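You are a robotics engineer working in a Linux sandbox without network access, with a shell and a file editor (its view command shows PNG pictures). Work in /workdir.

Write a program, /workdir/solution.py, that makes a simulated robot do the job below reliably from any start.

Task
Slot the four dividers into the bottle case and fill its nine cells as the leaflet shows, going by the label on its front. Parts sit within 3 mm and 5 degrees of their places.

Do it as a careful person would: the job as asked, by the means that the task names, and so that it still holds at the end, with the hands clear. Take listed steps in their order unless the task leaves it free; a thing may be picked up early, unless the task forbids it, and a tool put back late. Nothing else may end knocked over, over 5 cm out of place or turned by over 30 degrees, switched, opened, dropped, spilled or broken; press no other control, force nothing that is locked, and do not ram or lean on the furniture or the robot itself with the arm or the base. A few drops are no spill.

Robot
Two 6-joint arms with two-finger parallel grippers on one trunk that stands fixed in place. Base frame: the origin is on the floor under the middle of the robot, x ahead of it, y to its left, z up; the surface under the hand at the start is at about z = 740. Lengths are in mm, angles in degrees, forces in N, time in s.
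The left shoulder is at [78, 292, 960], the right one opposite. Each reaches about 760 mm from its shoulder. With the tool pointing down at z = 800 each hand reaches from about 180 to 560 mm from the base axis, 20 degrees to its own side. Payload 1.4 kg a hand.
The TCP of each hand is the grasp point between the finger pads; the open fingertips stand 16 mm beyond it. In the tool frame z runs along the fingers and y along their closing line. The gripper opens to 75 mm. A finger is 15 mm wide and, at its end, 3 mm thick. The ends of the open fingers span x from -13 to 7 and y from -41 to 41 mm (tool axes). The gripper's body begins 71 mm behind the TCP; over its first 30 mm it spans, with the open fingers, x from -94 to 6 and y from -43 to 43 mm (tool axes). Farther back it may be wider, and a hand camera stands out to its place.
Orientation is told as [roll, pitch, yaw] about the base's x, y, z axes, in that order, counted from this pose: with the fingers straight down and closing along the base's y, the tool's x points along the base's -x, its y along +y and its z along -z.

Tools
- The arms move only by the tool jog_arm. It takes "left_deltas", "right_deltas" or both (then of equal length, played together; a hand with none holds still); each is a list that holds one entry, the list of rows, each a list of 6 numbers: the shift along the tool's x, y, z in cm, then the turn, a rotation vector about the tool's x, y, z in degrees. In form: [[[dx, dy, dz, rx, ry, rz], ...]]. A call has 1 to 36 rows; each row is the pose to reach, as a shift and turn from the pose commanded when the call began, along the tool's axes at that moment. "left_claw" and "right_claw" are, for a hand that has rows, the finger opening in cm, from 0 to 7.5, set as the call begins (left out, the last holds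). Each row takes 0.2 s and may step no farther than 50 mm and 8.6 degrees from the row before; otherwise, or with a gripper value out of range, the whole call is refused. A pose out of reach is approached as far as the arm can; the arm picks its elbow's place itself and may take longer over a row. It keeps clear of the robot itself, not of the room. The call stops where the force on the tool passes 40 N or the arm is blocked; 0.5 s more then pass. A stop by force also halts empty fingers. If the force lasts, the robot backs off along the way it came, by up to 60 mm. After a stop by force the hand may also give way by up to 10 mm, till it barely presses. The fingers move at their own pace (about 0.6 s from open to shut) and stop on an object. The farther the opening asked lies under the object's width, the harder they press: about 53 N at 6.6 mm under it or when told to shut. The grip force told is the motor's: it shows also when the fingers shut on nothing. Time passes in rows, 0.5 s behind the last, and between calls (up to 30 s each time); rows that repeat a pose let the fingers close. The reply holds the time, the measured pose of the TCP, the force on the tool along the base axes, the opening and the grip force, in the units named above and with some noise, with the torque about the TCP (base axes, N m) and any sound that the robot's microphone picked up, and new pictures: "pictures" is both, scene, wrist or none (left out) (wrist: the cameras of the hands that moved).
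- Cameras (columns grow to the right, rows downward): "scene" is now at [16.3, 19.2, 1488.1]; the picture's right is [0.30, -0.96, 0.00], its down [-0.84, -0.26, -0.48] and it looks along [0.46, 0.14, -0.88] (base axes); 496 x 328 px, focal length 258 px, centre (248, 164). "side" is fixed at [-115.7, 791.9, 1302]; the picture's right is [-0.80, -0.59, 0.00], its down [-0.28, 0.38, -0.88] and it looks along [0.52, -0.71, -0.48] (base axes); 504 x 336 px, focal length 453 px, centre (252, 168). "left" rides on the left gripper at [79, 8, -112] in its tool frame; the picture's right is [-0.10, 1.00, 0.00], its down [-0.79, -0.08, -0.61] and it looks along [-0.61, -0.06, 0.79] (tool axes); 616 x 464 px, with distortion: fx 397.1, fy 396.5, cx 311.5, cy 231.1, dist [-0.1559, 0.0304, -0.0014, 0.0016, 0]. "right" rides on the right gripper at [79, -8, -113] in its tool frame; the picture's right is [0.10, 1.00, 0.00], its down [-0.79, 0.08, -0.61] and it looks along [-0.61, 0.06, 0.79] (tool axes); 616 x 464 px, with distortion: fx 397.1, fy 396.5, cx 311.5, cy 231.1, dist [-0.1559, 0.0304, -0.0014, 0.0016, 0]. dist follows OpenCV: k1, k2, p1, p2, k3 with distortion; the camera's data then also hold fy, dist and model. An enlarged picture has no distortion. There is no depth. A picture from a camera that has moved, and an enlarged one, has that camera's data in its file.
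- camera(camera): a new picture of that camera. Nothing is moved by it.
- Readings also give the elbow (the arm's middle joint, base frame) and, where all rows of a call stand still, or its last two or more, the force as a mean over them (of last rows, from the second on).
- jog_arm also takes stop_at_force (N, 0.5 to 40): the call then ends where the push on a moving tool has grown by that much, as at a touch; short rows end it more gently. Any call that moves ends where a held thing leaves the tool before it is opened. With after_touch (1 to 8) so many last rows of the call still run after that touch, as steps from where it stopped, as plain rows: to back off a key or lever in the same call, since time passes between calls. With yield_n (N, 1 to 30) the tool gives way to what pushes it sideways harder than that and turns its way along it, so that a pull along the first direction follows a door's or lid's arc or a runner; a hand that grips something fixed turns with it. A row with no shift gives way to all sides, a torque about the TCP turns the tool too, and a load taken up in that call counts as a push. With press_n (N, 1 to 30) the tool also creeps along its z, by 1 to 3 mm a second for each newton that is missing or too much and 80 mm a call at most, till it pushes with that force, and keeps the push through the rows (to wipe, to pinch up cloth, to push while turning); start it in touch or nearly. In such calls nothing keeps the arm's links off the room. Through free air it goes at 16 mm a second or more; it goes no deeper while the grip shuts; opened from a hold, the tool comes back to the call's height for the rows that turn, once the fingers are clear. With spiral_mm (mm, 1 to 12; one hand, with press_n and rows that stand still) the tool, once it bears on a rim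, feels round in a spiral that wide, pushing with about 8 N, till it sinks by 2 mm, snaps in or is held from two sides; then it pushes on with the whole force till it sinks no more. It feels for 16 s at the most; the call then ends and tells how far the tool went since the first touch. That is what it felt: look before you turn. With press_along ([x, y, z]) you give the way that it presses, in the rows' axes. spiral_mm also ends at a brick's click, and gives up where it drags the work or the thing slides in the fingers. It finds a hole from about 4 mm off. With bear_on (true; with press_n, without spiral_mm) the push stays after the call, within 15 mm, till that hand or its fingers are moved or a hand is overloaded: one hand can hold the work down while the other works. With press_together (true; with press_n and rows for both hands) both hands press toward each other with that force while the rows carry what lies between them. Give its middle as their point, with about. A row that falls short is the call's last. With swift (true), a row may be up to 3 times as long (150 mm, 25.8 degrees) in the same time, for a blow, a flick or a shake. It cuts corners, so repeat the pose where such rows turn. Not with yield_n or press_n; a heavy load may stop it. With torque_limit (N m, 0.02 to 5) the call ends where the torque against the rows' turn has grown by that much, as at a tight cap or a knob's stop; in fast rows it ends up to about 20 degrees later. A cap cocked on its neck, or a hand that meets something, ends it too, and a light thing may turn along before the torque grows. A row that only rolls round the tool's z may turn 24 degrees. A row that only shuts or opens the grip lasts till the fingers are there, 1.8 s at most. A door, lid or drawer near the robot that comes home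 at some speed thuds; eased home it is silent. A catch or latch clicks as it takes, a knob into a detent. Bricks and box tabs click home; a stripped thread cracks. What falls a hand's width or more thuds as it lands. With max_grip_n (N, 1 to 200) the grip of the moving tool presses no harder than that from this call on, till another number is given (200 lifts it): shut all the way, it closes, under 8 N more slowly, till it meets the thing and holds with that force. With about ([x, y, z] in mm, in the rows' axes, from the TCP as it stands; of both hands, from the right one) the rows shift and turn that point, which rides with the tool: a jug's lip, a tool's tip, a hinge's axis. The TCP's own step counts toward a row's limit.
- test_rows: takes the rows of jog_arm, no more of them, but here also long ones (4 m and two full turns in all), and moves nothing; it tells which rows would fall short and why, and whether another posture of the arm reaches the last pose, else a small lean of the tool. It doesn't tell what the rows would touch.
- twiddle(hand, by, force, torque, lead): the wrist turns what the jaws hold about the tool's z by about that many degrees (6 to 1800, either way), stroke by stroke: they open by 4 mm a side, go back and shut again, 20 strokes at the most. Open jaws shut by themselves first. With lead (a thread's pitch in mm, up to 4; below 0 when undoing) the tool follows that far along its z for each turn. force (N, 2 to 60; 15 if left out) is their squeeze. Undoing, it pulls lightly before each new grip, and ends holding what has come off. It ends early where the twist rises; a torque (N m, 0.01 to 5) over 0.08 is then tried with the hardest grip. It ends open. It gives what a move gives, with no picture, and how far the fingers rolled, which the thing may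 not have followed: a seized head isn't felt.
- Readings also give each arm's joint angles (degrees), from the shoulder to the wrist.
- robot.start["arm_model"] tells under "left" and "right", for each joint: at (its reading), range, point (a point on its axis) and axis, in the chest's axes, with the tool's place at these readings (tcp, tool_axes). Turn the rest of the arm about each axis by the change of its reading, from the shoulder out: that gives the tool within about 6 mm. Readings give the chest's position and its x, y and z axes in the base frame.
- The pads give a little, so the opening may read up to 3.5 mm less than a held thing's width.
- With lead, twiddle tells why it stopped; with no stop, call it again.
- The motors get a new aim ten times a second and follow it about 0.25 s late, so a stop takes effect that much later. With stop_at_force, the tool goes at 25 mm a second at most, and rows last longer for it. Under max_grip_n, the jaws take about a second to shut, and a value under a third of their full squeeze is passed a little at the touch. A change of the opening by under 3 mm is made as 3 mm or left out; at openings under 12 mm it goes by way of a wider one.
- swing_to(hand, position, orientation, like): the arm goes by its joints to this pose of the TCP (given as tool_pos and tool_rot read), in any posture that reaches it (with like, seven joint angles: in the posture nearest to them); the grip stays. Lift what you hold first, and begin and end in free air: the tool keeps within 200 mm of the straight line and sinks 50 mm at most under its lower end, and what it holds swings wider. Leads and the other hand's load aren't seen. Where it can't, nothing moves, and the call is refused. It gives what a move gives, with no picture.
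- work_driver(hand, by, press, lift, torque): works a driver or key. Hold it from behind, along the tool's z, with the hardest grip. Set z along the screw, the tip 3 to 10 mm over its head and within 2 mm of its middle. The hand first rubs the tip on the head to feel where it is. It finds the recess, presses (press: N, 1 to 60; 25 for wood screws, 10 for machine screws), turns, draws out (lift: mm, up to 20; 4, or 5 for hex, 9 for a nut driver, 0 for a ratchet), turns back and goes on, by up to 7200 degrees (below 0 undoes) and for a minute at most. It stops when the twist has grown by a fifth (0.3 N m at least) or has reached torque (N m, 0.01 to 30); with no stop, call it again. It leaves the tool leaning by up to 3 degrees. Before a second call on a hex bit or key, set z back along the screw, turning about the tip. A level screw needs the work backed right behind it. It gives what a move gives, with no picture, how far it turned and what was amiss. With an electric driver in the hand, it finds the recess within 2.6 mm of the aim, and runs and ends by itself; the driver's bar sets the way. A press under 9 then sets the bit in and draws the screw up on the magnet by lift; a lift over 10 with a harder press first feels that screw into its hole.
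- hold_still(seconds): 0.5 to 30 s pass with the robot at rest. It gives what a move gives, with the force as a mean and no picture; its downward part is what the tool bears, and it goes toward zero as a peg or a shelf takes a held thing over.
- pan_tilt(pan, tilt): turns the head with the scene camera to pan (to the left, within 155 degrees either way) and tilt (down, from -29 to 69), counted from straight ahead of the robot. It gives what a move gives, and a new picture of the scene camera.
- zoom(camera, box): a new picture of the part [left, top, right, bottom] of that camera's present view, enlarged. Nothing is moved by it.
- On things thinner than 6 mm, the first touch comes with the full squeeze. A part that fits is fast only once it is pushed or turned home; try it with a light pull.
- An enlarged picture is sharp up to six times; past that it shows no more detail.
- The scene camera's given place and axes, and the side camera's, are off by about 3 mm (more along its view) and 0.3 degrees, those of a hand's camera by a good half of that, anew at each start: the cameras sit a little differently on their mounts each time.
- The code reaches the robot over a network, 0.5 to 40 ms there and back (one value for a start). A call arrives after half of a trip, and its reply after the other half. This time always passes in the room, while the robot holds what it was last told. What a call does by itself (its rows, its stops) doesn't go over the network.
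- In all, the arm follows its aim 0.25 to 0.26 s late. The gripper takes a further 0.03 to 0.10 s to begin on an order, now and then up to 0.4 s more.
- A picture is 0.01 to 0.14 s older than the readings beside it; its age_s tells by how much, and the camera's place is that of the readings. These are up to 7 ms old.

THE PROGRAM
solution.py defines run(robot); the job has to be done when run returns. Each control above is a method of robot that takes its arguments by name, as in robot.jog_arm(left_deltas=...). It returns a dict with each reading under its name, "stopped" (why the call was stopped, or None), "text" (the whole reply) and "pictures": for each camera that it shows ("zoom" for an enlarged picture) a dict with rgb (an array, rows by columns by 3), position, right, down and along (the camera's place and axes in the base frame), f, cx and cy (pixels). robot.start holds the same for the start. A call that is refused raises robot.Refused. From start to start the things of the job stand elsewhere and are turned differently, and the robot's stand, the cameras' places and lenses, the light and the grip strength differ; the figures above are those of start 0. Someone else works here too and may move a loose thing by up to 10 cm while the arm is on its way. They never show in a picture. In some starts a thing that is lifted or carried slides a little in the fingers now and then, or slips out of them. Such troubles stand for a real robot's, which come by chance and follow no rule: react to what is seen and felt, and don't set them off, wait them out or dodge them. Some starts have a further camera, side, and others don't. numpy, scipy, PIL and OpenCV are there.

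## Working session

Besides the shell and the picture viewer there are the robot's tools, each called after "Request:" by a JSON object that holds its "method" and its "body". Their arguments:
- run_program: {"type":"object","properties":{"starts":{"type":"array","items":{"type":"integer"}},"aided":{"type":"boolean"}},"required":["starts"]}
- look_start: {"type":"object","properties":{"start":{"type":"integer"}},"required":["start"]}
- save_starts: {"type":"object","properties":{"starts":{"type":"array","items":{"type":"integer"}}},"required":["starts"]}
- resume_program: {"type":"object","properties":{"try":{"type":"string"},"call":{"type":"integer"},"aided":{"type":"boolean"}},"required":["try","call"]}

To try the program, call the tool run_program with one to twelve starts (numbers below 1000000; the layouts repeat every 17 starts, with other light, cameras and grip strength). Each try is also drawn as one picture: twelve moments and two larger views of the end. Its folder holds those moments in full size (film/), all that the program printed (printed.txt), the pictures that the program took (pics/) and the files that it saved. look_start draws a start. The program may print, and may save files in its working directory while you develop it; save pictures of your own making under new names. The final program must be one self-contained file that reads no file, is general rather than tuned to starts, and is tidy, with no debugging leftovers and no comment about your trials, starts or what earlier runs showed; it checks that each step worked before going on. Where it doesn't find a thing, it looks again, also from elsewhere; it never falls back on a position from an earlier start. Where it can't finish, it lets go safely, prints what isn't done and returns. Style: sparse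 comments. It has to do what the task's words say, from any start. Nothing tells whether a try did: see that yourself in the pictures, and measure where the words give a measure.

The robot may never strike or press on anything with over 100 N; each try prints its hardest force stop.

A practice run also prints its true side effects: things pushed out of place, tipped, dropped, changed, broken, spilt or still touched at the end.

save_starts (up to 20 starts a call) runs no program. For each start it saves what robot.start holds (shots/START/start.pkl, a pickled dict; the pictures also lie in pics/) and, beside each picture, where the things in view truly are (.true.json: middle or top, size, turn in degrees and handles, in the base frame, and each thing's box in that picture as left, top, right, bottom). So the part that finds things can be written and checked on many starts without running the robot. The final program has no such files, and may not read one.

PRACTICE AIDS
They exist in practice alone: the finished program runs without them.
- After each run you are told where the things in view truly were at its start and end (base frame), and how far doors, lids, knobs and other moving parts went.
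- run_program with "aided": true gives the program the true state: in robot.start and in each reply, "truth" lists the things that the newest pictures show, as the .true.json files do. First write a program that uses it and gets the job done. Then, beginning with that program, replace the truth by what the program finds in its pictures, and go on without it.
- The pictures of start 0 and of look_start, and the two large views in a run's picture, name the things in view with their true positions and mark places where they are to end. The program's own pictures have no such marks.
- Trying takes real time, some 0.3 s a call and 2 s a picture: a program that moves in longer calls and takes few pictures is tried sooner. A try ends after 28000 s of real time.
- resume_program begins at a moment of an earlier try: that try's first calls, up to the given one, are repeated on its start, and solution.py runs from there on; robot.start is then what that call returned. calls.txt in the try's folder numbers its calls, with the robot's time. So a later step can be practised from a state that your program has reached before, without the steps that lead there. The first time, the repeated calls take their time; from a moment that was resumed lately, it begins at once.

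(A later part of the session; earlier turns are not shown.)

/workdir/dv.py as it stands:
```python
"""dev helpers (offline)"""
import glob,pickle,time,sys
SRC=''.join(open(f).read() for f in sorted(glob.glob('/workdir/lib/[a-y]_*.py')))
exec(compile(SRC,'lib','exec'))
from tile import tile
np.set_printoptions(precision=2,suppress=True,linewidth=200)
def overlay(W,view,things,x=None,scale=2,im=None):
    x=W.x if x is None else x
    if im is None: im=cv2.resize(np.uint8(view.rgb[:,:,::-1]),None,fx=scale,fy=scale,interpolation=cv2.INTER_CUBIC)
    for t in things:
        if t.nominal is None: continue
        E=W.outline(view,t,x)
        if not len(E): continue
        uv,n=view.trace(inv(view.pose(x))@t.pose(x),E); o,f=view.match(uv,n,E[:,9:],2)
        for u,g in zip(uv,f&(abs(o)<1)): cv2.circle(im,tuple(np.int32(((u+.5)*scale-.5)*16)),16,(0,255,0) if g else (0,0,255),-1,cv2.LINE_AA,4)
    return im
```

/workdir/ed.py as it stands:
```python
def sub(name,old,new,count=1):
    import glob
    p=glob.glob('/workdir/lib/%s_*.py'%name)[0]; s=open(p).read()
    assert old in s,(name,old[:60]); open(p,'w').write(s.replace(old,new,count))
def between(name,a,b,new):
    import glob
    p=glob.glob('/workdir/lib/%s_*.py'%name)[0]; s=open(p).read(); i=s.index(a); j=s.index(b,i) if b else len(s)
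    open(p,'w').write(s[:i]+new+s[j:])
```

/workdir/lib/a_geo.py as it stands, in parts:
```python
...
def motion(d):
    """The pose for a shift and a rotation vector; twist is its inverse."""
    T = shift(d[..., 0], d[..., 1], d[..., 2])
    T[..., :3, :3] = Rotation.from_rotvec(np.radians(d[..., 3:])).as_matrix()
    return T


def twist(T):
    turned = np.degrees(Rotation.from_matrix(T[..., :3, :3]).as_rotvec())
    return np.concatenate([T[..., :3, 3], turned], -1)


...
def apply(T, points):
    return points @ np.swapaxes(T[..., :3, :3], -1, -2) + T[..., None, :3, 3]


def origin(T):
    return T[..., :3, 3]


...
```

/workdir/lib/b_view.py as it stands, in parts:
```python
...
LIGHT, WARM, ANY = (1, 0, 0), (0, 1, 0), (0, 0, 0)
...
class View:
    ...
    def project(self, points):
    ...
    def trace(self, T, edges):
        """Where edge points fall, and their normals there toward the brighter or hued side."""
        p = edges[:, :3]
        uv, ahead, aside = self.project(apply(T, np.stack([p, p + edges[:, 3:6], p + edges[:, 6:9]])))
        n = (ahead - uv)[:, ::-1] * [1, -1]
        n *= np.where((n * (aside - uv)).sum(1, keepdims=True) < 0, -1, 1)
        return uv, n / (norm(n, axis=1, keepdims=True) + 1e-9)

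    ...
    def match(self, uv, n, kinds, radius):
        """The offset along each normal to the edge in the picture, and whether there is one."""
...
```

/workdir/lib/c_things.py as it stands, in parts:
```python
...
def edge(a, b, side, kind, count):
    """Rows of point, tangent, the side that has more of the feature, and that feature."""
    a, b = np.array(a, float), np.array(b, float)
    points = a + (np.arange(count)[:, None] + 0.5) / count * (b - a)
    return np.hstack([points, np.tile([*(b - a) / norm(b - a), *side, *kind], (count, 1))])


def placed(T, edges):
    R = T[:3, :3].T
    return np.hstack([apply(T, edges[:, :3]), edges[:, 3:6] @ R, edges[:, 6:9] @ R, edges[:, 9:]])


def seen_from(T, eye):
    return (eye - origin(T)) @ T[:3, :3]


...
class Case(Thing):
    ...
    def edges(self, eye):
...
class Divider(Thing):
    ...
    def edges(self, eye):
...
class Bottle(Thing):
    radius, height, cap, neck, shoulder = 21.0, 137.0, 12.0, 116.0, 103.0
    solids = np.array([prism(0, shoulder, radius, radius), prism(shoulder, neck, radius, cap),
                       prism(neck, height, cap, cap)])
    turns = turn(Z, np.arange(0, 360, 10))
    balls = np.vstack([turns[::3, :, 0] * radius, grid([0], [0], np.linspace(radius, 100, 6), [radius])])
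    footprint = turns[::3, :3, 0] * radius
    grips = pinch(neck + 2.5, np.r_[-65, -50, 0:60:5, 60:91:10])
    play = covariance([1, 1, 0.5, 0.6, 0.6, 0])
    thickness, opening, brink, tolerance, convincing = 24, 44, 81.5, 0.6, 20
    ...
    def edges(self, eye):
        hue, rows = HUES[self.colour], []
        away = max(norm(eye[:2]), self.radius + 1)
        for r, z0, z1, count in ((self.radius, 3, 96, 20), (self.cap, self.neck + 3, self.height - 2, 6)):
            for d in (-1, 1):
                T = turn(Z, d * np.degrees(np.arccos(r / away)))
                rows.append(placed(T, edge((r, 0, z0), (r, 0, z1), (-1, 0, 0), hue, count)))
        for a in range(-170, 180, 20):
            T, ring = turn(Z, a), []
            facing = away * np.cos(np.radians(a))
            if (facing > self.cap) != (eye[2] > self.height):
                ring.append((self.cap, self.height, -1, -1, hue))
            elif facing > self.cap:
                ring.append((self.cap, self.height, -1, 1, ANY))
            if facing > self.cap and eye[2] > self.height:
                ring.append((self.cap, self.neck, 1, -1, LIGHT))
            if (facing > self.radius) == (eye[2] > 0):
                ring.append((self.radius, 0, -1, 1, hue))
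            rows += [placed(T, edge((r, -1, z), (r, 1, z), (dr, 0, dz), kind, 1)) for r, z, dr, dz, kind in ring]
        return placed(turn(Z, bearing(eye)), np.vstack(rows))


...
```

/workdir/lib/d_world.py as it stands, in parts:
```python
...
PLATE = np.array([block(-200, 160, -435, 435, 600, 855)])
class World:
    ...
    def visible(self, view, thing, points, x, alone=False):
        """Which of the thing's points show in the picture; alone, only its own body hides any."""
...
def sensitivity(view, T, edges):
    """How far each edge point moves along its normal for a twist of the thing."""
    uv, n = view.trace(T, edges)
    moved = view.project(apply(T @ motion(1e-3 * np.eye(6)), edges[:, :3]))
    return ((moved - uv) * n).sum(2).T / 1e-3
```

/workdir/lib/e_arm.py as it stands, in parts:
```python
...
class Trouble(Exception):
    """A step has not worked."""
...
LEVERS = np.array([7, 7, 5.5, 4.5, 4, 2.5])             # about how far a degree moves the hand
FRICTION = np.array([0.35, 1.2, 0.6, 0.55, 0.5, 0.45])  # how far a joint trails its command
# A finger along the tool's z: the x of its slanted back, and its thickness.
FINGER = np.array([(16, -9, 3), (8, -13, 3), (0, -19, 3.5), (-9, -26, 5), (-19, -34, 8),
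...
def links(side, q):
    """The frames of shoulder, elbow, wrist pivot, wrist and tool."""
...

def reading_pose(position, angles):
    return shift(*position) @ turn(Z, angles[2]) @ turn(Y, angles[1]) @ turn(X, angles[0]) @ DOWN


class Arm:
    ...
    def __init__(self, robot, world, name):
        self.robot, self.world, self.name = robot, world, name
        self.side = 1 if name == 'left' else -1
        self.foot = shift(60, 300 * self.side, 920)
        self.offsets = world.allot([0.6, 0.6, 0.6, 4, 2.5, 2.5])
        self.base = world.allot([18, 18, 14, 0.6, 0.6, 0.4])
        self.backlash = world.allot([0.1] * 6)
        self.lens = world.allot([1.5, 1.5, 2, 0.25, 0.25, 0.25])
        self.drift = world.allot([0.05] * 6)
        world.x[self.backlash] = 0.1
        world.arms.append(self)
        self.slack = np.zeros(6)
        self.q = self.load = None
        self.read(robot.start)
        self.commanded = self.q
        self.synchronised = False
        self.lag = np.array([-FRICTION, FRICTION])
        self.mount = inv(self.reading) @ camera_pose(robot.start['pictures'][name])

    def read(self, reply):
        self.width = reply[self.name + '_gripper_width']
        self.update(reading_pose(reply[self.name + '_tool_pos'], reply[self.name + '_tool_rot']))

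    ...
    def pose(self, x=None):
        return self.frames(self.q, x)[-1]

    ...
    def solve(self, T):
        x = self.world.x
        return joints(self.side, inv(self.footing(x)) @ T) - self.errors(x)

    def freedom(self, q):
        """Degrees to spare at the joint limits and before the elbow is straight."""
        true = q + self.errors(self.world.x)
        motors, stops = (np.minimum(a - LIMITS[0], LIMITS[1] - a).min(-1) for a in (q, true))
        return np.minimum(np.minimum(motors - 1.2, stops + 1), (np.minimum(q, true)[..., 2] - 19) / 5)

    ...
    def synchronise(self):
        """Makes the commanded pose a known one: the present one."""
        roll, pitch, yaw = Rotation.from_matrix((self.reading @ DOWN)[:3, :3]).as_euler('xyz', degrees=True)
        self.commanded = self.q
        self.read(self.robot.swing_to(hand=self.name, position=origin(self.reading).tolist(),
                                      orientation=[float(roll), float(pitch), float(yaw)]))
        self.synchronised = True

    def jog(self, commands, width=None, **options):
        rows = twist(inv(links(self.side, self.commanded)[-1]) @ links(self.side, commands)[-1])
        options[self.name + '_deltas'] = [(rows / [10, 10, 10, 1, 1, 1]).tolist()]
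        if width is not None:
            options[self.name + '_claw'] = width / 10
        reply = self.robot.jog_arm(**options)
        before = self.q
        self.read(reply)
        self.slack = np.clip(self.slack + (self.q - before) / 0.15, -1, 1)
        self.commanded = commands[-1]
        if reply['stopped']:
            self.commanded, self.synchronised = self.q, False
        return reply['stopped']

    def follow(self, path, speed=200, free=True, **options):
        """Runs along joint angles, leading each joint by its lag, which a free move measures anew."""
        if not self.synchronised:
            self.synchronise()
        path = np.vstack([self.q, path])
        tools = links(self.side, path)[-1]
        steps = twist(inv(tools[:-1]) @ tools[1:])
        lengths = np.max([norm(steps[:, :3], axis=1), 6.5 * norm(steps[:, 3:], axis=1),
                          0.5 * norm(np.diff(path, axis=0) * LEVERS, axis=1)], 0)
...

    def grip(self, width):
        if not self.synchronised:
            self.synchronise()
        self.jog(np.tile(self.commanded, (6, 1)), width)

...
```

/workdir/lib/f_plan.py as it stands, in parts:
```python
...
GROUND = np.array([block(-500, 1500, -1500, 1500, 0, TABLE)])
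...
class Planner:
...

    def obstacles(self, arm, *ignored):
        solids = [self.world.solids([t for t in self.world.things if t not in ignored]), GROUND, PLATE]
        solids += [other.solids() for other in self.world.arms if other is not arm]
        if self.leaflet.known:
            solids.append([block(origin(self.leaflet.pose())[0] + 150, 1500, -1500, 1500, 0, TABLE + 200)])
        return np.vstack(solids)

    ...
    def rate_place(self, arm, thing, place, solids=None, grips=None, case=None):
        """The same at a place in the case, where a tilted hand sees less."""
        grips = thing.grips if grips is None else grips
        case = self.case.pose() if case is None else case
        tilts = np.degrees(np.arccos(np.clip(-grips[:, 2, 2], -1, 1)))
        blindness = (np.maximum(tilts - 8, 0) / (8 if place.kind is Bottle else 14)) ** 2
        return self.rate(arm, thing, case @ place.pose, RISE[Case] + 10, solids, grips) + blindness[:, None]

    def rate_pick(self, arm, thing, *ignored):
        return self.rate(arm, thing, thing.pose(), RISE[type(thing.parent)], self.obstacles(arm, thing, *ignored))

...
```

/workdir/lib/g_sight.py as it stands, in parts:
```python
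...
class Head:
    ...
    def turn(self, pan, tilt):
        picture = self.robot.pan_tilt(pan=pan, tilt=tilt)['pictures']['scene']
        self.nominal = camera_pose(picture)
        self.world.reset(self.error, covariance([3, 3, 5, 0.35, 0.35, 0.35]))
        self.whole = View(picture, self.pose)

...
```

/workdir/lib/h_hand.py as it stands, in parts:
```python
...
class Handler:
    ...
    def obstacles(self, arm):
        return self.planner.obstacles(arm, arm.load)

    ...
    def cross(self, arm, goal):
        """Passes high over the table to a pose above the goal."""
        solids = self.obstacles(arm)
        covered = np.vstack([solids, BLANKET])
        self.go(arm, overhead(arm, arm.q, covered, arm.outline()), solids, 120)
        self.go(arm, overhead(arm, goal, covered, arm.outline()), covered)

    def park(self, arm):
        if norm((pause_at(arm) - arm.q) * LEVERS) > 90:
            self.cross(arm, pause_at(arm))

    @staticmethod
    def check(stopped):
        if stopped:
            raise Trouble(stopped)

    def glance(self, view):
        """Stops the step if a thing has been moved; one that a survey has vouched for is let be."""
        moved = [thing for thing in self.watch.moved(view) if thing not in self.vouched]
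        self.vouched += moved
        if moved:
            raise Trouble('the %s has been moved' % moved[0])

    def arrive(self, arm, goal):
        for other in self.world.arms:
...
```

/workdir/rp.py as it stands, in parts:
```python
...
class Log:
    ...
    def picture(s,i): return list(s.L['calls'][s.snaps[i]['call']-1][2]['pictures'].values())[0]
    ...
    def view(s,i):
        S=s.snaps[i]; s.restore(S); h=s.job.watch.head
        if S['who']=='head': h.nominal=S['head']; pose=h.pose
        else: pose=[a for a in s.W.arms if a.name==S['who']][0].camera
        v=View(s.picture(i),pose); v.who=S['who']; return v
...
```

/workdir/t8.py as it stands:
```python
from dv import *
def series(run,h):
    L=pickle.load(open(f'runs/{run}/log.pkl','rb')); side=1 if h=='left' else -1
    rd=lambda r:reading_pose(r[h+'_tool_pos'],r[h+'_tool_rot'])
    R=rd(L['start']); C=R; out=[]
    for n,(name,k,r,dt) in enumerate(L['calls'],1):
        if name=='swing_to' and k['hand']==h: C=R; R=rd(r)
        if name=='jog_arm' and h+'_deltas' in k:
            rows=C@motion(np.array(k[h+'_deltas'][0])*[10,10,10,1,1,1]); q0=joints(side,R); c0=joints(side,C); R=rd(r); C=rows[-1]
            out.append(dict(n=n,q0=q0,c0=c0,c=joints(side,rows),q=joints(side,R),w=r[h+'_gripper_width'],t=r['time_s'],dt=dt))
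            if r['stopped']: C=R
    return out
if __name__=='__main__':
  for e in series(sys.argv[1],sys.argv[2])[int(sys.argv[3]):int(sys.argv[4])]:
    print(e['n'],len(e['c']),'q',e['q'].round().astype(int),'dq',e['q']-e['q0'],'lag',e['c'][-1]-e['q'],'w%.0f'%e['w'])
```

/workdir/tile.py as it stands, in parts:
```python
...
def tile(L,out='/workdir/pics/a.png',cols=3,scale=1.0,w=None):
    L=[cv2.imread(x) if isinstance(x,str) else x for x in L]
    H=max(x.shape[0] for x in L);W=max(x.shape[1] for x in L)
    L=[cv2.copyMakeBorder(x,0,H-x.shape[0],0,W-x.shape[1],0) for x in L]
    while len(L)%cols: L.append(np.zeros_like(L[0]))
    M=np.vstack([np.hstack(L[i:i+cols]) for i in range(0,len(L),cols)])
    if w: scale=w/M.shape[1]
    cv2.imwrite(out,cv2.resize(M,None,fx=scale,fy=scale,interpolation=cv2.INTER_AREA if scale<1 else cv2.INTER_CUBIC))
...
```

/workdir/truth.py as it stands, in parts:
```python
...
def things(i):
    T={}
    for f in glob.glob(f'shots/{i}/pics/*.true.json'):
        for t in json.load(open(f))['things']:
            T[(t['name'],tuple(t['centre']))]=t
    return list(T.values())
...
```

```bash
cd /workdir && export OMP_NUM_THREADS=1 && cat > t9.py <<'EOF'
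from t8 import *
def levers(side,q):
    F=links(side,q); sh,el,pv,wr,tool=origin(F); com=apply(F[-1],np.array([[-35,0,-100.]]))[0]
    u=F[0][:3,0]; r=lambda p:(p-sh)@u
    return dict(el=r(el),pv=r(pv),com=r(com),tool=r(tool))
if __name__=='__main__':
  for j in map(int,sys.argv[2:]):
    rows=[]
    for e in series(sys.argv[1],'left'):
        if len(e['c'])<3 or np.allclose(e['c'][0],e['c'][-1],atol=1e-3): continue
        d=e['c'][-1]-e['c'][max(-len(e['c']),-6)]; dq=e['q']-e['q0']
        if abs(dq[j])<.5 or d[j]*dq[j]<=0: continue
        l=levers(1,e['q']); rows.append((np.sign(dq[j]),l['com'] if j==1 else l['com']-l['el'] if j==2 else l['com']-l['pv'] if j==3 else e['q'][j],(e['c'][-1]-e['q'])[j],dq[j],e['n'],e['w']))
    for s in(-1,1):
        print('joint',j,'dir',s,' '.join('%.0f:%.2f%s'%(r[1],r[2],'b' if 22<r[5]<25 else 'd' if r[5]<3 else '') for r in sorted(rows) if r[0]==s))
EOF
python3 t9.py 012_start9 0 1 2 3 4 5
```

```text
joint 0 dir -1 -45:-0.21 -42:-0.39 -41:-0.45 -41:-0.24 -22:-0.27 -14:-0.29 -6:-0.37 -5:-0.30 -5:-0.41 -5:-0.32 -4:-0.33 -4:-0.68 -4:-0.22 -3:-0.32 -3:-0.41 -2:-0.30 -2:-0.35 -1:-0.35 -1:-0.27 0:-0.30 2:-0.23 5:-0.31 9:-0.56 10:-0.11 10:-0.65 11:-0.39 12:-0.34 15:-0.24d 17:-0.25b 21:-0.37b 22:-0.39d 25:-0.11b 26:-0.30b 32:-0.30b 40:-0.24b 46:-0.35b
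joint 0 dir 1 -7:0.21d -3:0.27d -1:0.27 -1:0.23 1:0.27 1:0.38d 3:0.25 6:0.27d 10:0.17 14:0.36d 15:0.27 15:0.23 18:0.27 18:0.48d 19:0.28d 21:0.35d 23:0.37 27:0.30d 33:0.33 43:0.56 46:0.40 47:0.20b 48:0.05 57:0.32 59:0.27
joint 1 dir -1 192:-0.78 206:-0.76 221:-0.92 232:-0.58 238:-0.69 241:-0.87 326:-1.20d 333:-1.41d 334:-1.64b 340:-1.75b 360:-1.36b 361:-1.58 362:-1.34 367:-1.06 368:-1.53 370:-1.36 371:-1.37 376:-1.20 380:-1.27 381:-1.30 382:-1.26 383:-1.46 386:-1.63 388:-1.57 388:-1.66 389:-1.79b 394:-1.31d 402:-2.30b 402:-1.44d 405:-1.57 407:-1.31 413:-2.06b 422:-1.63 424:-1.84d 434:-1.90d 442:-1.98 445:-1.67b 446:-0.90d 455:-1.68d 463:-1.45d 464:-2.77d 475:-1.99 493:-1.42 494:1.08
joint 1 dir 1 239:0.77 326:1.01 339:1.02 362:1.20 370:1.07b 387:1.32 389:1.20 393:0.63d 397:1.14d 397:0.69b 398:1.49 399:0.54b 399:1.24d 399:0.76b 399:1.41d 399:1.28 400:1.16d 400:1.01d 400:1.10d 401:1.59 402:1.39 403:1.64d 404:1.27d 404:1.01d 404:0.95 405:1.34d 405:1.03 405:1.01d 407:1.42 407:0.84d 407:1.49d 407:1.20d 407:1.28d 408:1.18d 408:1.28d 409:1.42d 411:1.26 415:1.30 417:1.62 418:0.81b 418:0.71b 418:0.94b 419:1.13 420:0.99 421:1.61 421:1.19 422:1.23 423:1.51 424:1.15 430:0.99 431:1.38d 437:0.82 441:1.30d 443:1.15 444:1.32d 444:1.52d 446:1.58d 451:1.54 452:1.56 454:1.05 456:1.37 472:1.27 473:1.21 475:1.32 476:1.22 478:1.52 487:0.81b 488:1.24 495:1.24 495:2.11 498:1.48 498:1.45 499:1.32 501:1.78 502:1.63 503:1.47 506:-0.81d 506:-0.59d
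joint 2 dir -1 234:-0.87 236:-0.82d 242:-0.80 242:-1.16 242:-0.95 244:-0.73 245:-0.56 245:-1.24 247:-1.08 250:-0.08d 251:-0.32 252:-0.77 253:-0.52 254:-1.36d 254:-1.21 255:0.09 255:-1.71 256:0.65 256:0.56 257:-0.84 257:-0.84 258:-0.72 258:-0.63 259:-1.69 259:-0.48d 260:0.75 262:0.43d 263:-1.25d 264:-1.22d 264:-0.81b 265:-1.33b 265:-1.38b 266:-0.95 269:-1.12 269:-1.32 269:-0.92 270:-0.73d 271:-0.93 272:-1.53d 279:-1.73b 280:-1.22b 280:-1.04 282:-0.82b 282:-0.49d 282:-0.89 282:-1.94b 283:-1.24 283:-0.15 284:-0.82 285:-1.92b 287:-1.31d 289:-1.18 290:-1.39 294:-1.04d 296:-1.18
joint 2 dir 1 210:0.31 214:1.20 226:1.39d 227:1.11 227:1.32 229:0.79d 232:0.88 235:0.53d 236:0.44 236:0.25 239:0.34 241:0.89 242:0.78d 242:1.11d 243:0.42 243:0.60d 244:0.34d 244:0.38d 245:0.24d 245:0.23d 246:0.44 248:0.25d 251:0.24d 251:0.44 252:0.69d 253:0.17d 253:0.17d 255:1.18 256:0.82d 258:0.33 259:0.94d 260:1.13b 260:0.64 260:0.46d 261:0.50b 261:-0.78 261:-0.84d 262:0.93 262:0.46 262:0.45d 262:-2.26 263:1.01b 263:0.22 265:0.20 266:0.13b 267:0.39d 268:0.82 268:0.91b 268:0.68b 269:0.48 269:0.49b 270:0.06b 270:0.72d 270:0.61b 270:-0.45 270:-0.44b 273:0.85b 273:0.79 274:0.70 275:0.50b 276:0.26b 277:0.70d 278:-0.02b 279:-0.29b 279:0.11b 280:0.68d 280:0.12b 280:0.60 280:-0.21b 284:0.49 284:0.76 286:0.46d 286:0.30d 286:0.60d 288:0.66d 288:0.73 290:1.20 293:0.94d 294:1.00d 294:1.37d 295:0.64d 300:0.88 300:0.82d
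joint 3 dir -1 -9:-1.63d -9:-0.94d -8:-0.57 -8:-0.48d -8:-0.26d -8:-0.48d -8:-0.54d -8:-0.75 -7:-0.37d -7:-0.17d -7:-0.64 -1:-1.59d -1:-0.47d -0:-0.54 -0:-0.45d 0:-0.49d 1:-0.40d 1:0.01d 1:-0.26d 4:-0.64 5:-0.49 5:-0.75 6:-0.36 6:-0.49 6:-0.47 6:-0.96 6:-0.30 7:-0.47 7:-0.44 7:-0.47 7:-0.15 8:-0.66 8:0.06 8:-0.53 9:0.53 9:-0.02 9:1.04 9:-0.76 10:0.32 10:-0.34 10:0.75 11:-0.50 11:-0.24 15:-0.74b 17:-2.06b 17:-1.09b 17:-0.75b 17:-1.39b 17:-0.92b 17:-1.18b 18:-0.54b 18:-0.43 18:-0.87 19:-0.22 27:-1.76b 28:-0.87b 28:-0.95b 28:-1.22b 28:-0.64b 28:-0.68 29:-0.99b 29:-0.61b 30:-0.80b 31:-1.19 32:-0.69 37:-0.70 38:-0.20d 38:-1.02 39:-0.36d 39:-1.29d 39:-0.84d 39:-0.93d 40:-0.61d 40:-0.58d 41:-0.42d 41:-0.76d 45:-1.25b 47:-0.75d 48:-0.84d 48:-0.79 49:-0.77d 49:-1.11d 50:-1.39d 50:-1.02d 50:-0.61d 50:-0.85d 50:-0.47d
joint 3 dir 1 -10:0.88 -10:0.35 -10:0.58 -9:0.39d -8:0.33 -7:0.82 -5:0.70 -4:0.28 2:-0.06d 2:0.86 3:1.08 4:0.18 5:0.94d 5:0.63 6:0.31 7:0.53 8:0.33 8:2.23d 8:0.42 8:0.42 10:1.34d 10:-0.31 11:0.33 11:0.19 12:0.12b 14:0.42 16:0.53b 17:0.58 17:0.91d 18:0.46 19:-0.50d 20:0.43d 20:0.62d 20:0.93 21:0.33b 21:0.52 22:0.42 22:0.86d 28:1.04d 28:0.24b 30:0.74 30:-0.07b 30:0.45b 31:0.49 32:0.60 32:0.33d 32:0.62 39:-0.07b 40:0.87 40:0.97 41:0.78 41:-0.45b 50:0.76 51:-0.06b 51:0.84
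joint 4 dir -1 61:-0.96 70:-0.63d 76:-0.69 85:-0.54d 86:-0.92 87:-0.67 89:-0.52 90:-0.41 90:-0.33 90:-0.89 91:-0.38 91:-0.66d 92:-0.37b 92:-0.40 92:-0.56 92:-0.59b 94:-0.53 94:-0.36d 94:-0.47d 95:-0.48b 97:-0.64d 97:-0.38 98:-0.44d 101:-0.68d 104:-0.40d 114:-0.59
joint 4 dir 1 71:0.53d 89:0.55 89:0.63 90:0.33 92:0.68 93:0.38b 94:0.66 94:0.54b 95:0.46 96:0.76 96:0.65b 97:0.62b 101:0.44d 109:0.74 109:0.57 109:0.66d 111:0.85 114:1.00 114:0.73 114:0.63 119:0.71 120:0.68
joint 5 dir -1 -90:-0.89 -85:-0.75d -80:-0.38 -73:-0.91d -72:-0.51 -27:-0.77 -24:-0.58 -23:0.04 -22:-0.38 -22:-0.89 -9:-1.14 -2:-0.82 -2:-0.62 -2:-0.69 -1:-0.91 1:-0.64d 3:-0.55b 4:-0.39b 4:-0.51 4:-0.51b 6:-0.79 7:-0.58 10:-0.97d 12:-0.73d 15:-0.50b 15:-0.61d 15:-0.59 16:-0.50b 18:-0.82d 23:-0.79d 64:-0.73 65:-0.73 67:-0.76 67:-0.60 68:-0.61 68:-0.34 68:-0.66 70:-0.67
joint 5 dir 1 -78:0.81d -77:0.39d -71:0.67d -27:0.77 -10:0.89 -5:0.68 -3:0.52 -1:0.42 5:0.53b 8:0.57b 8:0.63 9:0.58b 13:0.41 16:0.60 18:0.67b 19:0.65 40:0.68 40:0.93 45:0.58 57:0.66 66:0.74 68:0.28d 68:1.09 69:0.88 69:0.60d 69:0.37 69:0.66 70:0.53 71:0.72 88:0.70
```

```bash
cd /workdir && export OMP_NUM_THREADS=1 && python3 - <<'EOF'
from ed import *
sub('e','''def reading_pose(''','''def strides(side, path):
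    """The length of each step along joint angles; 1 mm counts like the turn that a row allows with it."""
    tools = links(side, path)[-1]
    steps = twist(inv(tools[:-1]) @ tools[1:])
    return np.max([norm(steps[:, :3], axis=1), 5.9 * norm(steps[:, 3:], axis=1),
                   0.5 * norm(np.diff(path, axis=0) * LEVERS, axis=1)], 0)


def refined(side, path, longest):
    counts = np.ceil(strides(side, path) / longest + 1e-9).astype(int)
    return np.vstack([path[:1]] + [np.linspace(a, b, n + 1)[1:] for a, b, n in zip(path, path[1:], counts)])


def reading_pose(''')
between('e','''    def follow(''','''    def grip(''','''    def follow(self, path, speed=200, free=True):
        """Runs along joint angles, leading each joint by its lag, which a free move measures anew."""
        if not self.synchronised:
            self.synchronise()
        path = refined(self.side, np.vstack([self.q, path]), 20)
        way = np.r_[0, np.cumsum(strides(self.side, path) + 1e-6)]
        beats = np.arange(int(way[-1] / (0.2 * speed)) + 4) + 0.5
        done = np.r_[0, np.cumsum(np.minimum(np.minimum(beats, beats[::-1]), 3))]
        rows = np.transpose([np.interp(done / done[-1] * way[-1], way, column) for column in path.T])

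        # The shoulder's friction grows with the reach.
        lag, scales = self.lags[isinstance(self.load, Bottle)], np.ones_like(rows)
        scales[:, 1] = 0.15 + norm(origin(links(self.side, rows)[3] - self.foot)[:, :2], axis=1) / 470
        lead, sense, commands = self.commanded - self.q, np.zeros(6, int), [self.commanded]
        for i in range(1, len(rows)):
            change = rows[min(i + 3, len(rows) - 1)] - rows[i - 1]
            sense = np.where(abs(change) > 0.025, np.sign(change), sense).astype(int)
            wanted = np.where(sense, scales[i] * lag[(sense + 1) // 2, range(6)], lead)
            lead = lead + np.clip(wanted - lead, -1.5, 1.5)
            commands.append(rows[i] + lead)
        commands = refined(self.side, np.array(commands + commands[-1:]), 47)[1:]
        for part in np.array_split(commands, (len(commands) - 1) // 36 + 1):
            self.jog(part)
        turned = abs(rows[-1] - rows[0]) > 0.5
        self.slack = np.where(turned, sense, self.slack)
        for j in np.flatnonzero(sense * free):
            k = (sense[j] + 1) // 2
            news = 0.5 * np.clip((self.commanded[j] - self.q[j]) / scales[-1, j] - lag[k, j], -1, 1)
            lag[k, j] += news
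            lag[1 - k, j] += 0.3 * news * turned[j]

    def line(self, T, speed=60, free=True):
        start = self.pose()
        d = twist(inv(start) @ T)
        path = self.solve(start @ motion(np.linspace(0.1, 1, 10)[:, None] * d))
        if self.freedom(path[-1]) < -0.3:
            raise Trouble('the %s arm cannot reach that far' % self.name)
        self.follow(path, speed, free)

''')
between('e','''    def jog(''','''    def follow(''','''    def jog(self, commands, width=None):
        rows = twist(inv(links(self.side, self.commanded)[-1]) @ links(self.side, commands)[-1])
        order = {self.name + '_deltas': [(rows / [10, 10, 10, 1, 1, 1]).tolist()]}
        if width is not None:
            order[self.name + '_claw'] = width / 10
        reply = self.robot.jog_arm(**order)
        before = self.q
        self.read(reply)
        self.slack = np.clip(self.slack + (self.q - before) / 0.15, -1, 1)
        self.commanded = commands[-1]
        if reply['stopped']:
            self.commanded, self.synchronised = self.q, False
            raise Trouble(reply['stopped'])

''')
sub('e','''        self.lag = np.array([-FRICTION, FRICTION])
''','''        self.lags = [np.array([-FRICTION, FRICTION]) - sag for sag in (0, SAG)]
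''')
sub('e','''FRICTION = np.array([0.35, 1.2, 0.6, 0.55, 0.5, 0.45])  # how far a joint trails its command
''','''FRICTION = np.array([0.3, 1.3, 0.7, 0.55, 0.5, 0.55])   # how far a joint trails its command
SAG = np.array([0, 0.45, 0.35, 0.4, 0, 0])              # and how far it gives under a bottle
''')
sub('e','''        self.jog(np.tile(self.commanded, (6, 1)), width)''','''        if width == 0 or abs(width - self.width) > 2:
            self.jog(np.tile(self.commanded, (6, 1)), width)''')

sub('f','''    def obstacles(self, arm, *ignored):
        solids = [self.world.solids([t for t in self.world.things if t not in ignored]), GROUND, PLATE]
        solids += [other.solids() for other in self.world.arms if other is not arm]
''','''    def obstacles(self, *ignored):
        solids = [self.world.solids([t for t in self.world.things if t not in ignored]), GROUND, PLATE]
''')
import re
p='/workdir/lib/f_plan.py'; s=open(p).read()
s=s.replace('self.obstacles(arm)','self.obstacles()').replace('self.obstacles(arm, ','self.obstacles(')
s=s.replace('''            ends = [self.rate_place(arm, things[0], place, self.obstacles()).min(1) for place in places]''','''            ends = [self.rate_place(arm, things[0], place, self.obstacles(*things)).min(1) for place in places]''') if False else s
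open(p,'w').write(s)
p='/workdir/lib/h_hand.py'; s=open(p).read()
s=re.sub(r'self\.check\((arm\.(?:line|follow)\(.*\))\)\n',r'\1\n',s)
s=s.replace('''    @staticmethod
    def check(stopped):
        if stopped:
            raise Trouble(stopped)

''','')
s=s.replace('''        return self.planner.obstacles(arm, arm.load)''','''        others = [other.solids() for other in self.world.arms if other is not arm]
        return np.vstack([self.planner.obstacles(arm.load)] + others)''')
open(p,'w').write(s)
EOF
grep -n "check(" lib/*.py; python3 rp.py 012_start9 47 51 55 63
```

```text
(no output)
```

View /workdir/pics/a.png

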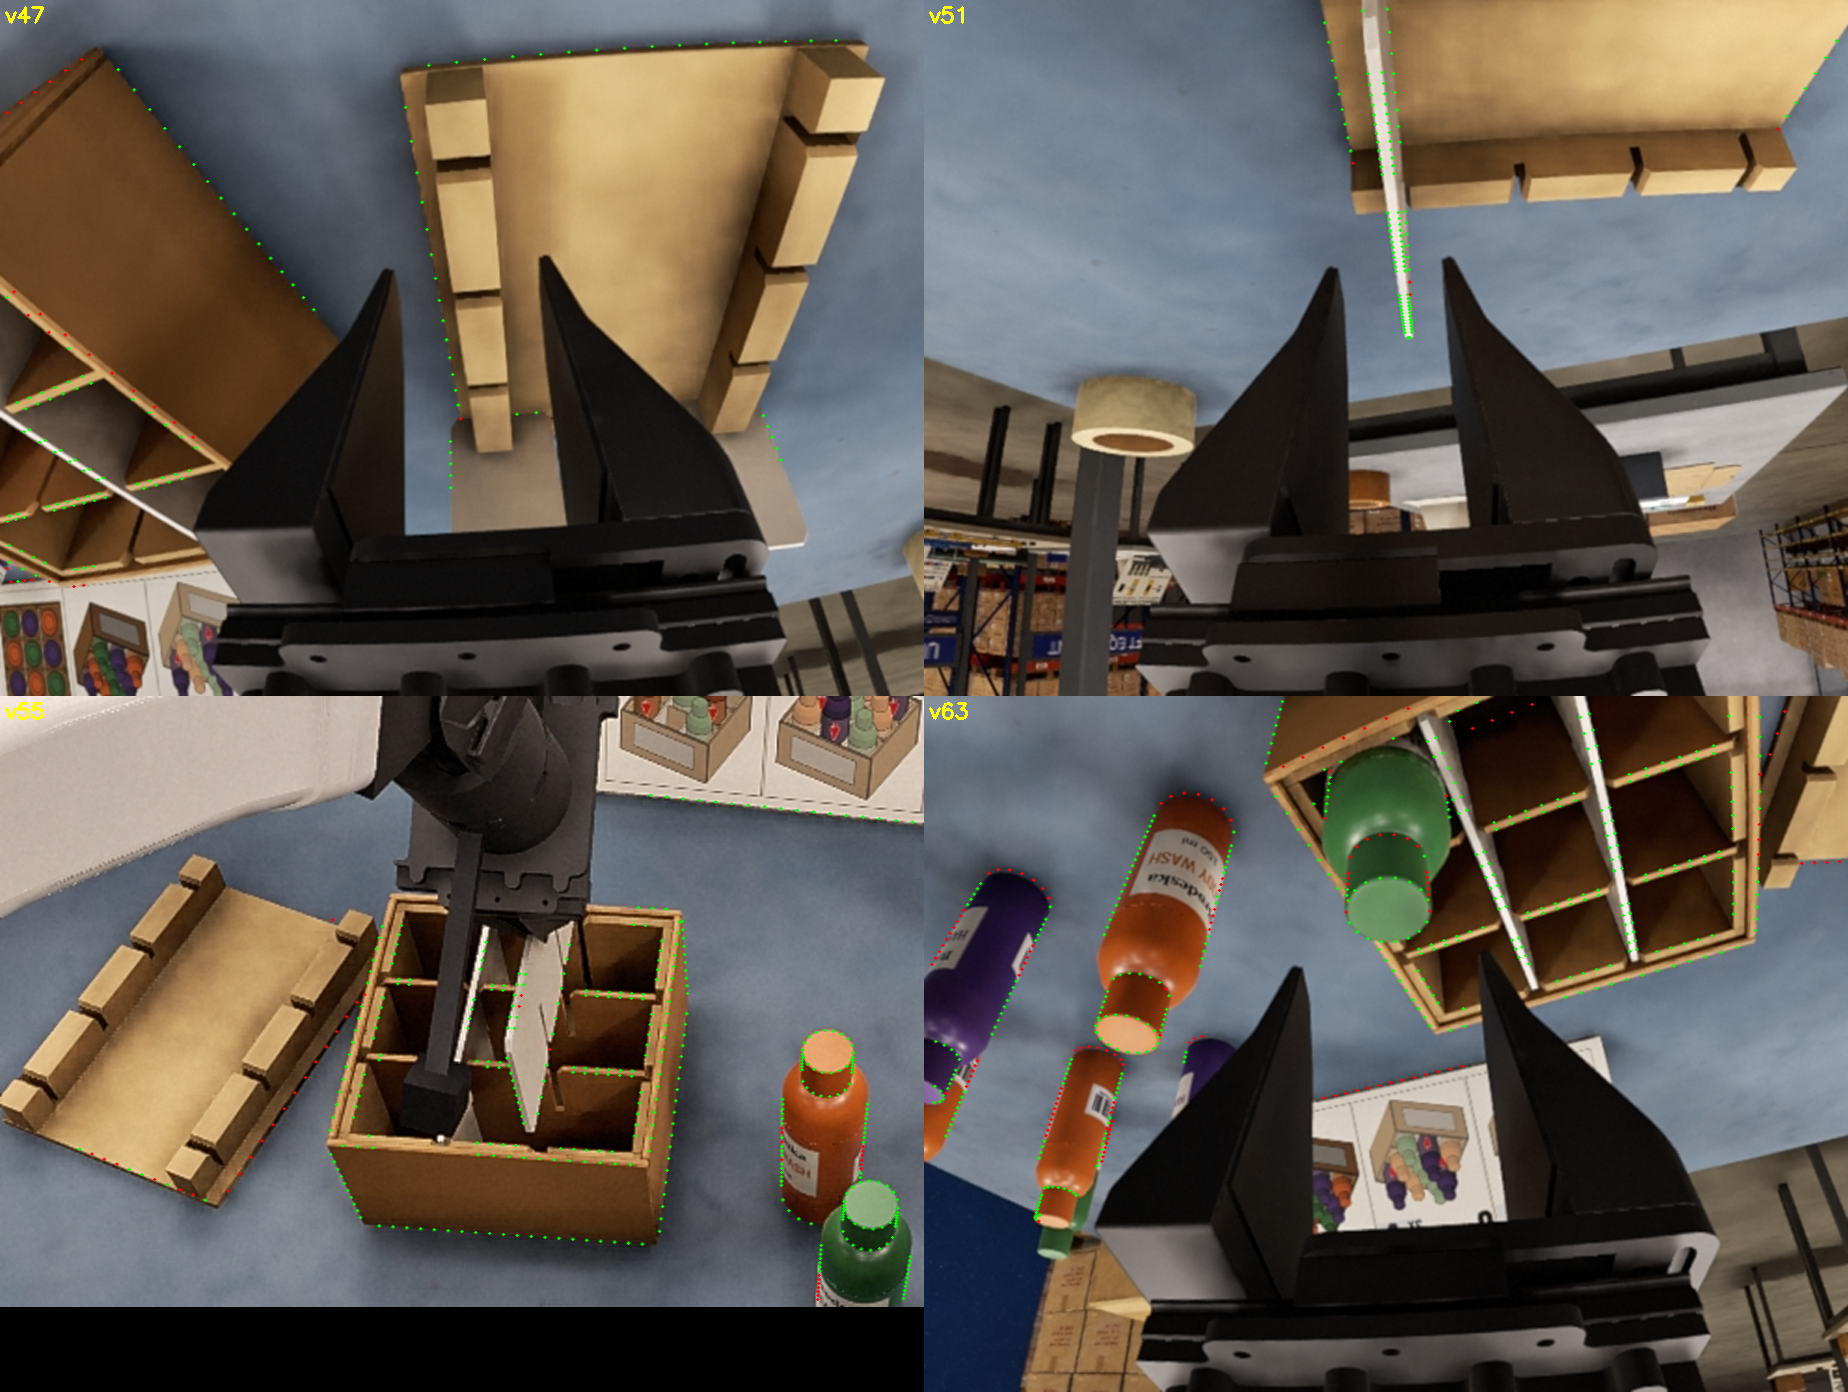

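```bash
cd /workdir && export OMP_NUM_THREADS=1 && cat > t10.py <<'EOF'
from rp import *
G=Log('012_start9'); ims=[]
for i,k in ((58,7),(78,8),(84,8),(96,8),(61,7),(62,7)):
    v=G.view(i); W=G.W; t=W.things[k]
    for kk,caller,a,n,x,nom,sp in G.snaps[i]['fits']:
        if kk==k and caller=='observe': W.x=x; t.nominal=nom
    uv=v.project(apply(inv(v.pose(W.x))@t.pose(),np.array([[0,0,0.],[0,0,137]]))); c=uv.mean(0); r=max(norm(uv[0]-uv[1])/2+35,60); sc=310/r
    im=overlay(W,v,[t],scale=sc); im=cv2.getRectSubPix(im,(620,620),tuple(map(float,c*sc))); ims.append(im)
tile(ims,cols=3)
EOF
python3 t10.py
```

```text
(no output)
```

View /workdir/pics/a.png

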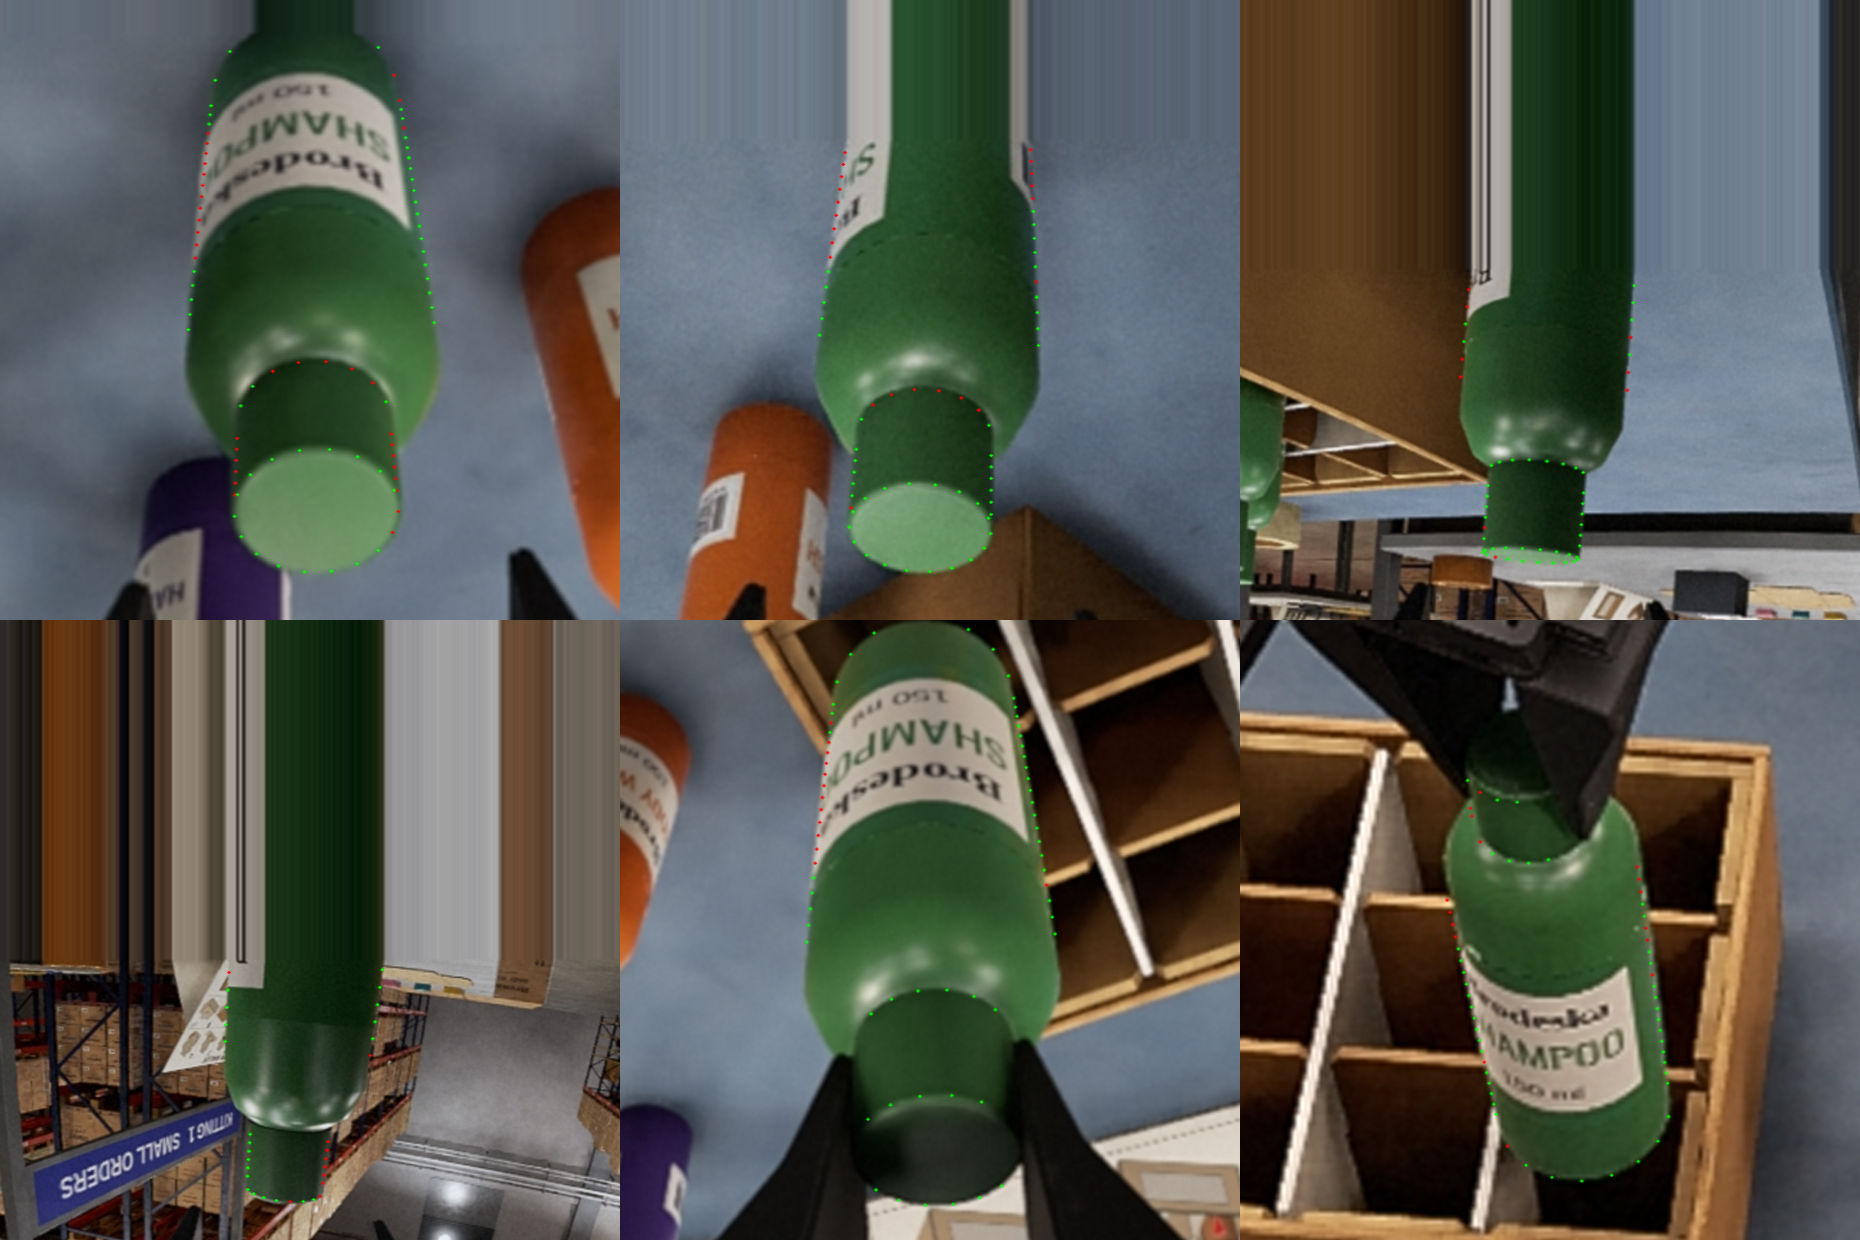

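```bash
cd /workdir && export OMP_NUM_THREADS=1 && python3 - <<'EOF'
from ed import *
between('c','''        for r, z0, z1, count in ((self.radius, 3, 96, 20)''','''        for a in range(-170''','''        flanks = [(self.radius, 3, 18, hue, 3), (self.radius, 18, 68, ANY, 8), (self.radius, 68, 100, hue, 9),
                  (self.cap, self.neck + 3, self.height - 2, ANY if eye[2] - self.height > away else hue, 6)]
        for r, z0, z1, kind, count in flanks:
            for d in (-1, 1):
                T = turn(Z, d * np.degrees(np.arccos(r / away)))
                rows.append(placed(T, edge((r, 0, z0), (r, 0, z1), (-1, 0, 0), kind, count)))
''')
sub('c','ring.append((self.radius, 0, -1, 1, hue))','ring.append((self.radius, self.heel, -1, 1, hue))')
sub('c','radius, height, cap, neck, shoulder = 21.0, 137.0, 12.0, 116.0, 103.0','radius, height, cap, neck, shoulder, heel = 21.0, 137.0, 12.0, 116.0, 103.0, 0.0')
EOF
cat > t11.py <<'EOF'
from rp import *
names=['radius','cap','neck','height','heel']
def collect(runs):
    out=[]
    for run in runs:
        G=Log(run); W=G.W
        for i,S in enumerate(G.snaps):
            for k,caller,a,n,x,nom,sp in S['fits']:
                if k>=7 and caller=='observe' and n>=45 and a>.55*n and (S['who']!='head' or G.picture(i)['f']>1100) and len(out)<140:
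                    out.append((G,i,k,x,nom))
    return out
D=collect(sys.argv[1:]); print(len(D))
for it in range(3):
  H=np.eye(5)*1e-3; g=np.zeros(5); H[3,3]+=1e5; tot=[0,0]
  for G,i,k,x,nom in D:
    v=G.view(i); W=G.W; t=W.things[k]; W.x=x.copy(); t.nominal=nom
    eye=seen_from(t.pose(),origin(v.pose(W.x))); E0=t.edges(eye); vis=W.visible(v,t,E0[:,:3],W.x); E=E0[vis]
    T=inv(v.pose(W.x))@t.pose()
    if len(E)<40 or norm(origin(T))>330 and v.who!='head': continue
    for _ in range(2):
        uv,n=v.trace(T,E); o,f=v.match(uv,n,E[:,9:],3); J=sensitivity(v,T,E); w=f/(1+(o/1.2)**2)
        Pr=np.diag(1/np.array([1.5,1.5,1.5,.5,.5,.1])**2)*.25
        T=T@motion(np.linalg.solve(J.T*w@J+Pr,J.T*w@o))
    uv,n=v.trace(T,E); o,f=v.match(uv,n,E[:,9:],3); J=sensitivity(v,T,E); w=f/(1+(o/.8)**2); tot[0]+=(f&(abs(o)<1)).sum(); tot[1]+=len(o)
    K=[]
    for nm in names:
        setattr(Bottle,nm,getattr(Bottle,nm)+.001); E1=t.edges(eye); setattr(Bottle,nm,getattr(Bottle,nm)-.001)
        K.append(((v.project(apply(T,E1[vis][:,:3]))-uv)*n).sum(1)/.001 if len(E1)==len(E0) else 0*o)
    K=np.array(K).T; M=np.diag(w)-(J*w[:,None])@inv(J.T*w@J+Pr)@(J.T*w)
    H+=K.T@M@K; g+=K.T@M@o
  d=np.linalg.solve(H,g)
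  for nm,dd in zip(names,d): setattr(Bottle,nm,getattr(Bottle,nm)+dd)
  print([round(getattr(Bottle,nm),2) for nm in names],np.sqrt(np.diag(inv(H)))*.5,tot)
EOF
python3 t11.py 012_start9 011
```

```text
83
[np.float64(20.92), np.float64(12.13), np.float64(115.7), np.float64(137.0), np.float64(3.1)] [0.05 0.03 0.07 0.   0.64] [np.int64(979), 1209]
[np.float64(20.9), np.float64(12.2), np.float64(115.68), np.float64(137.0), np.float64(4.55)] [0.05 0.03 0.06 0.   0.56] [np.int64(1015), 1214]
[np.float64(20.9), np.float64(12.24), np.float64(115.68), np.float64(137.0), np.float64(5.09)] [0.05 0.03 0.06 0.   0.54] [np.int64(999), 1214]
```

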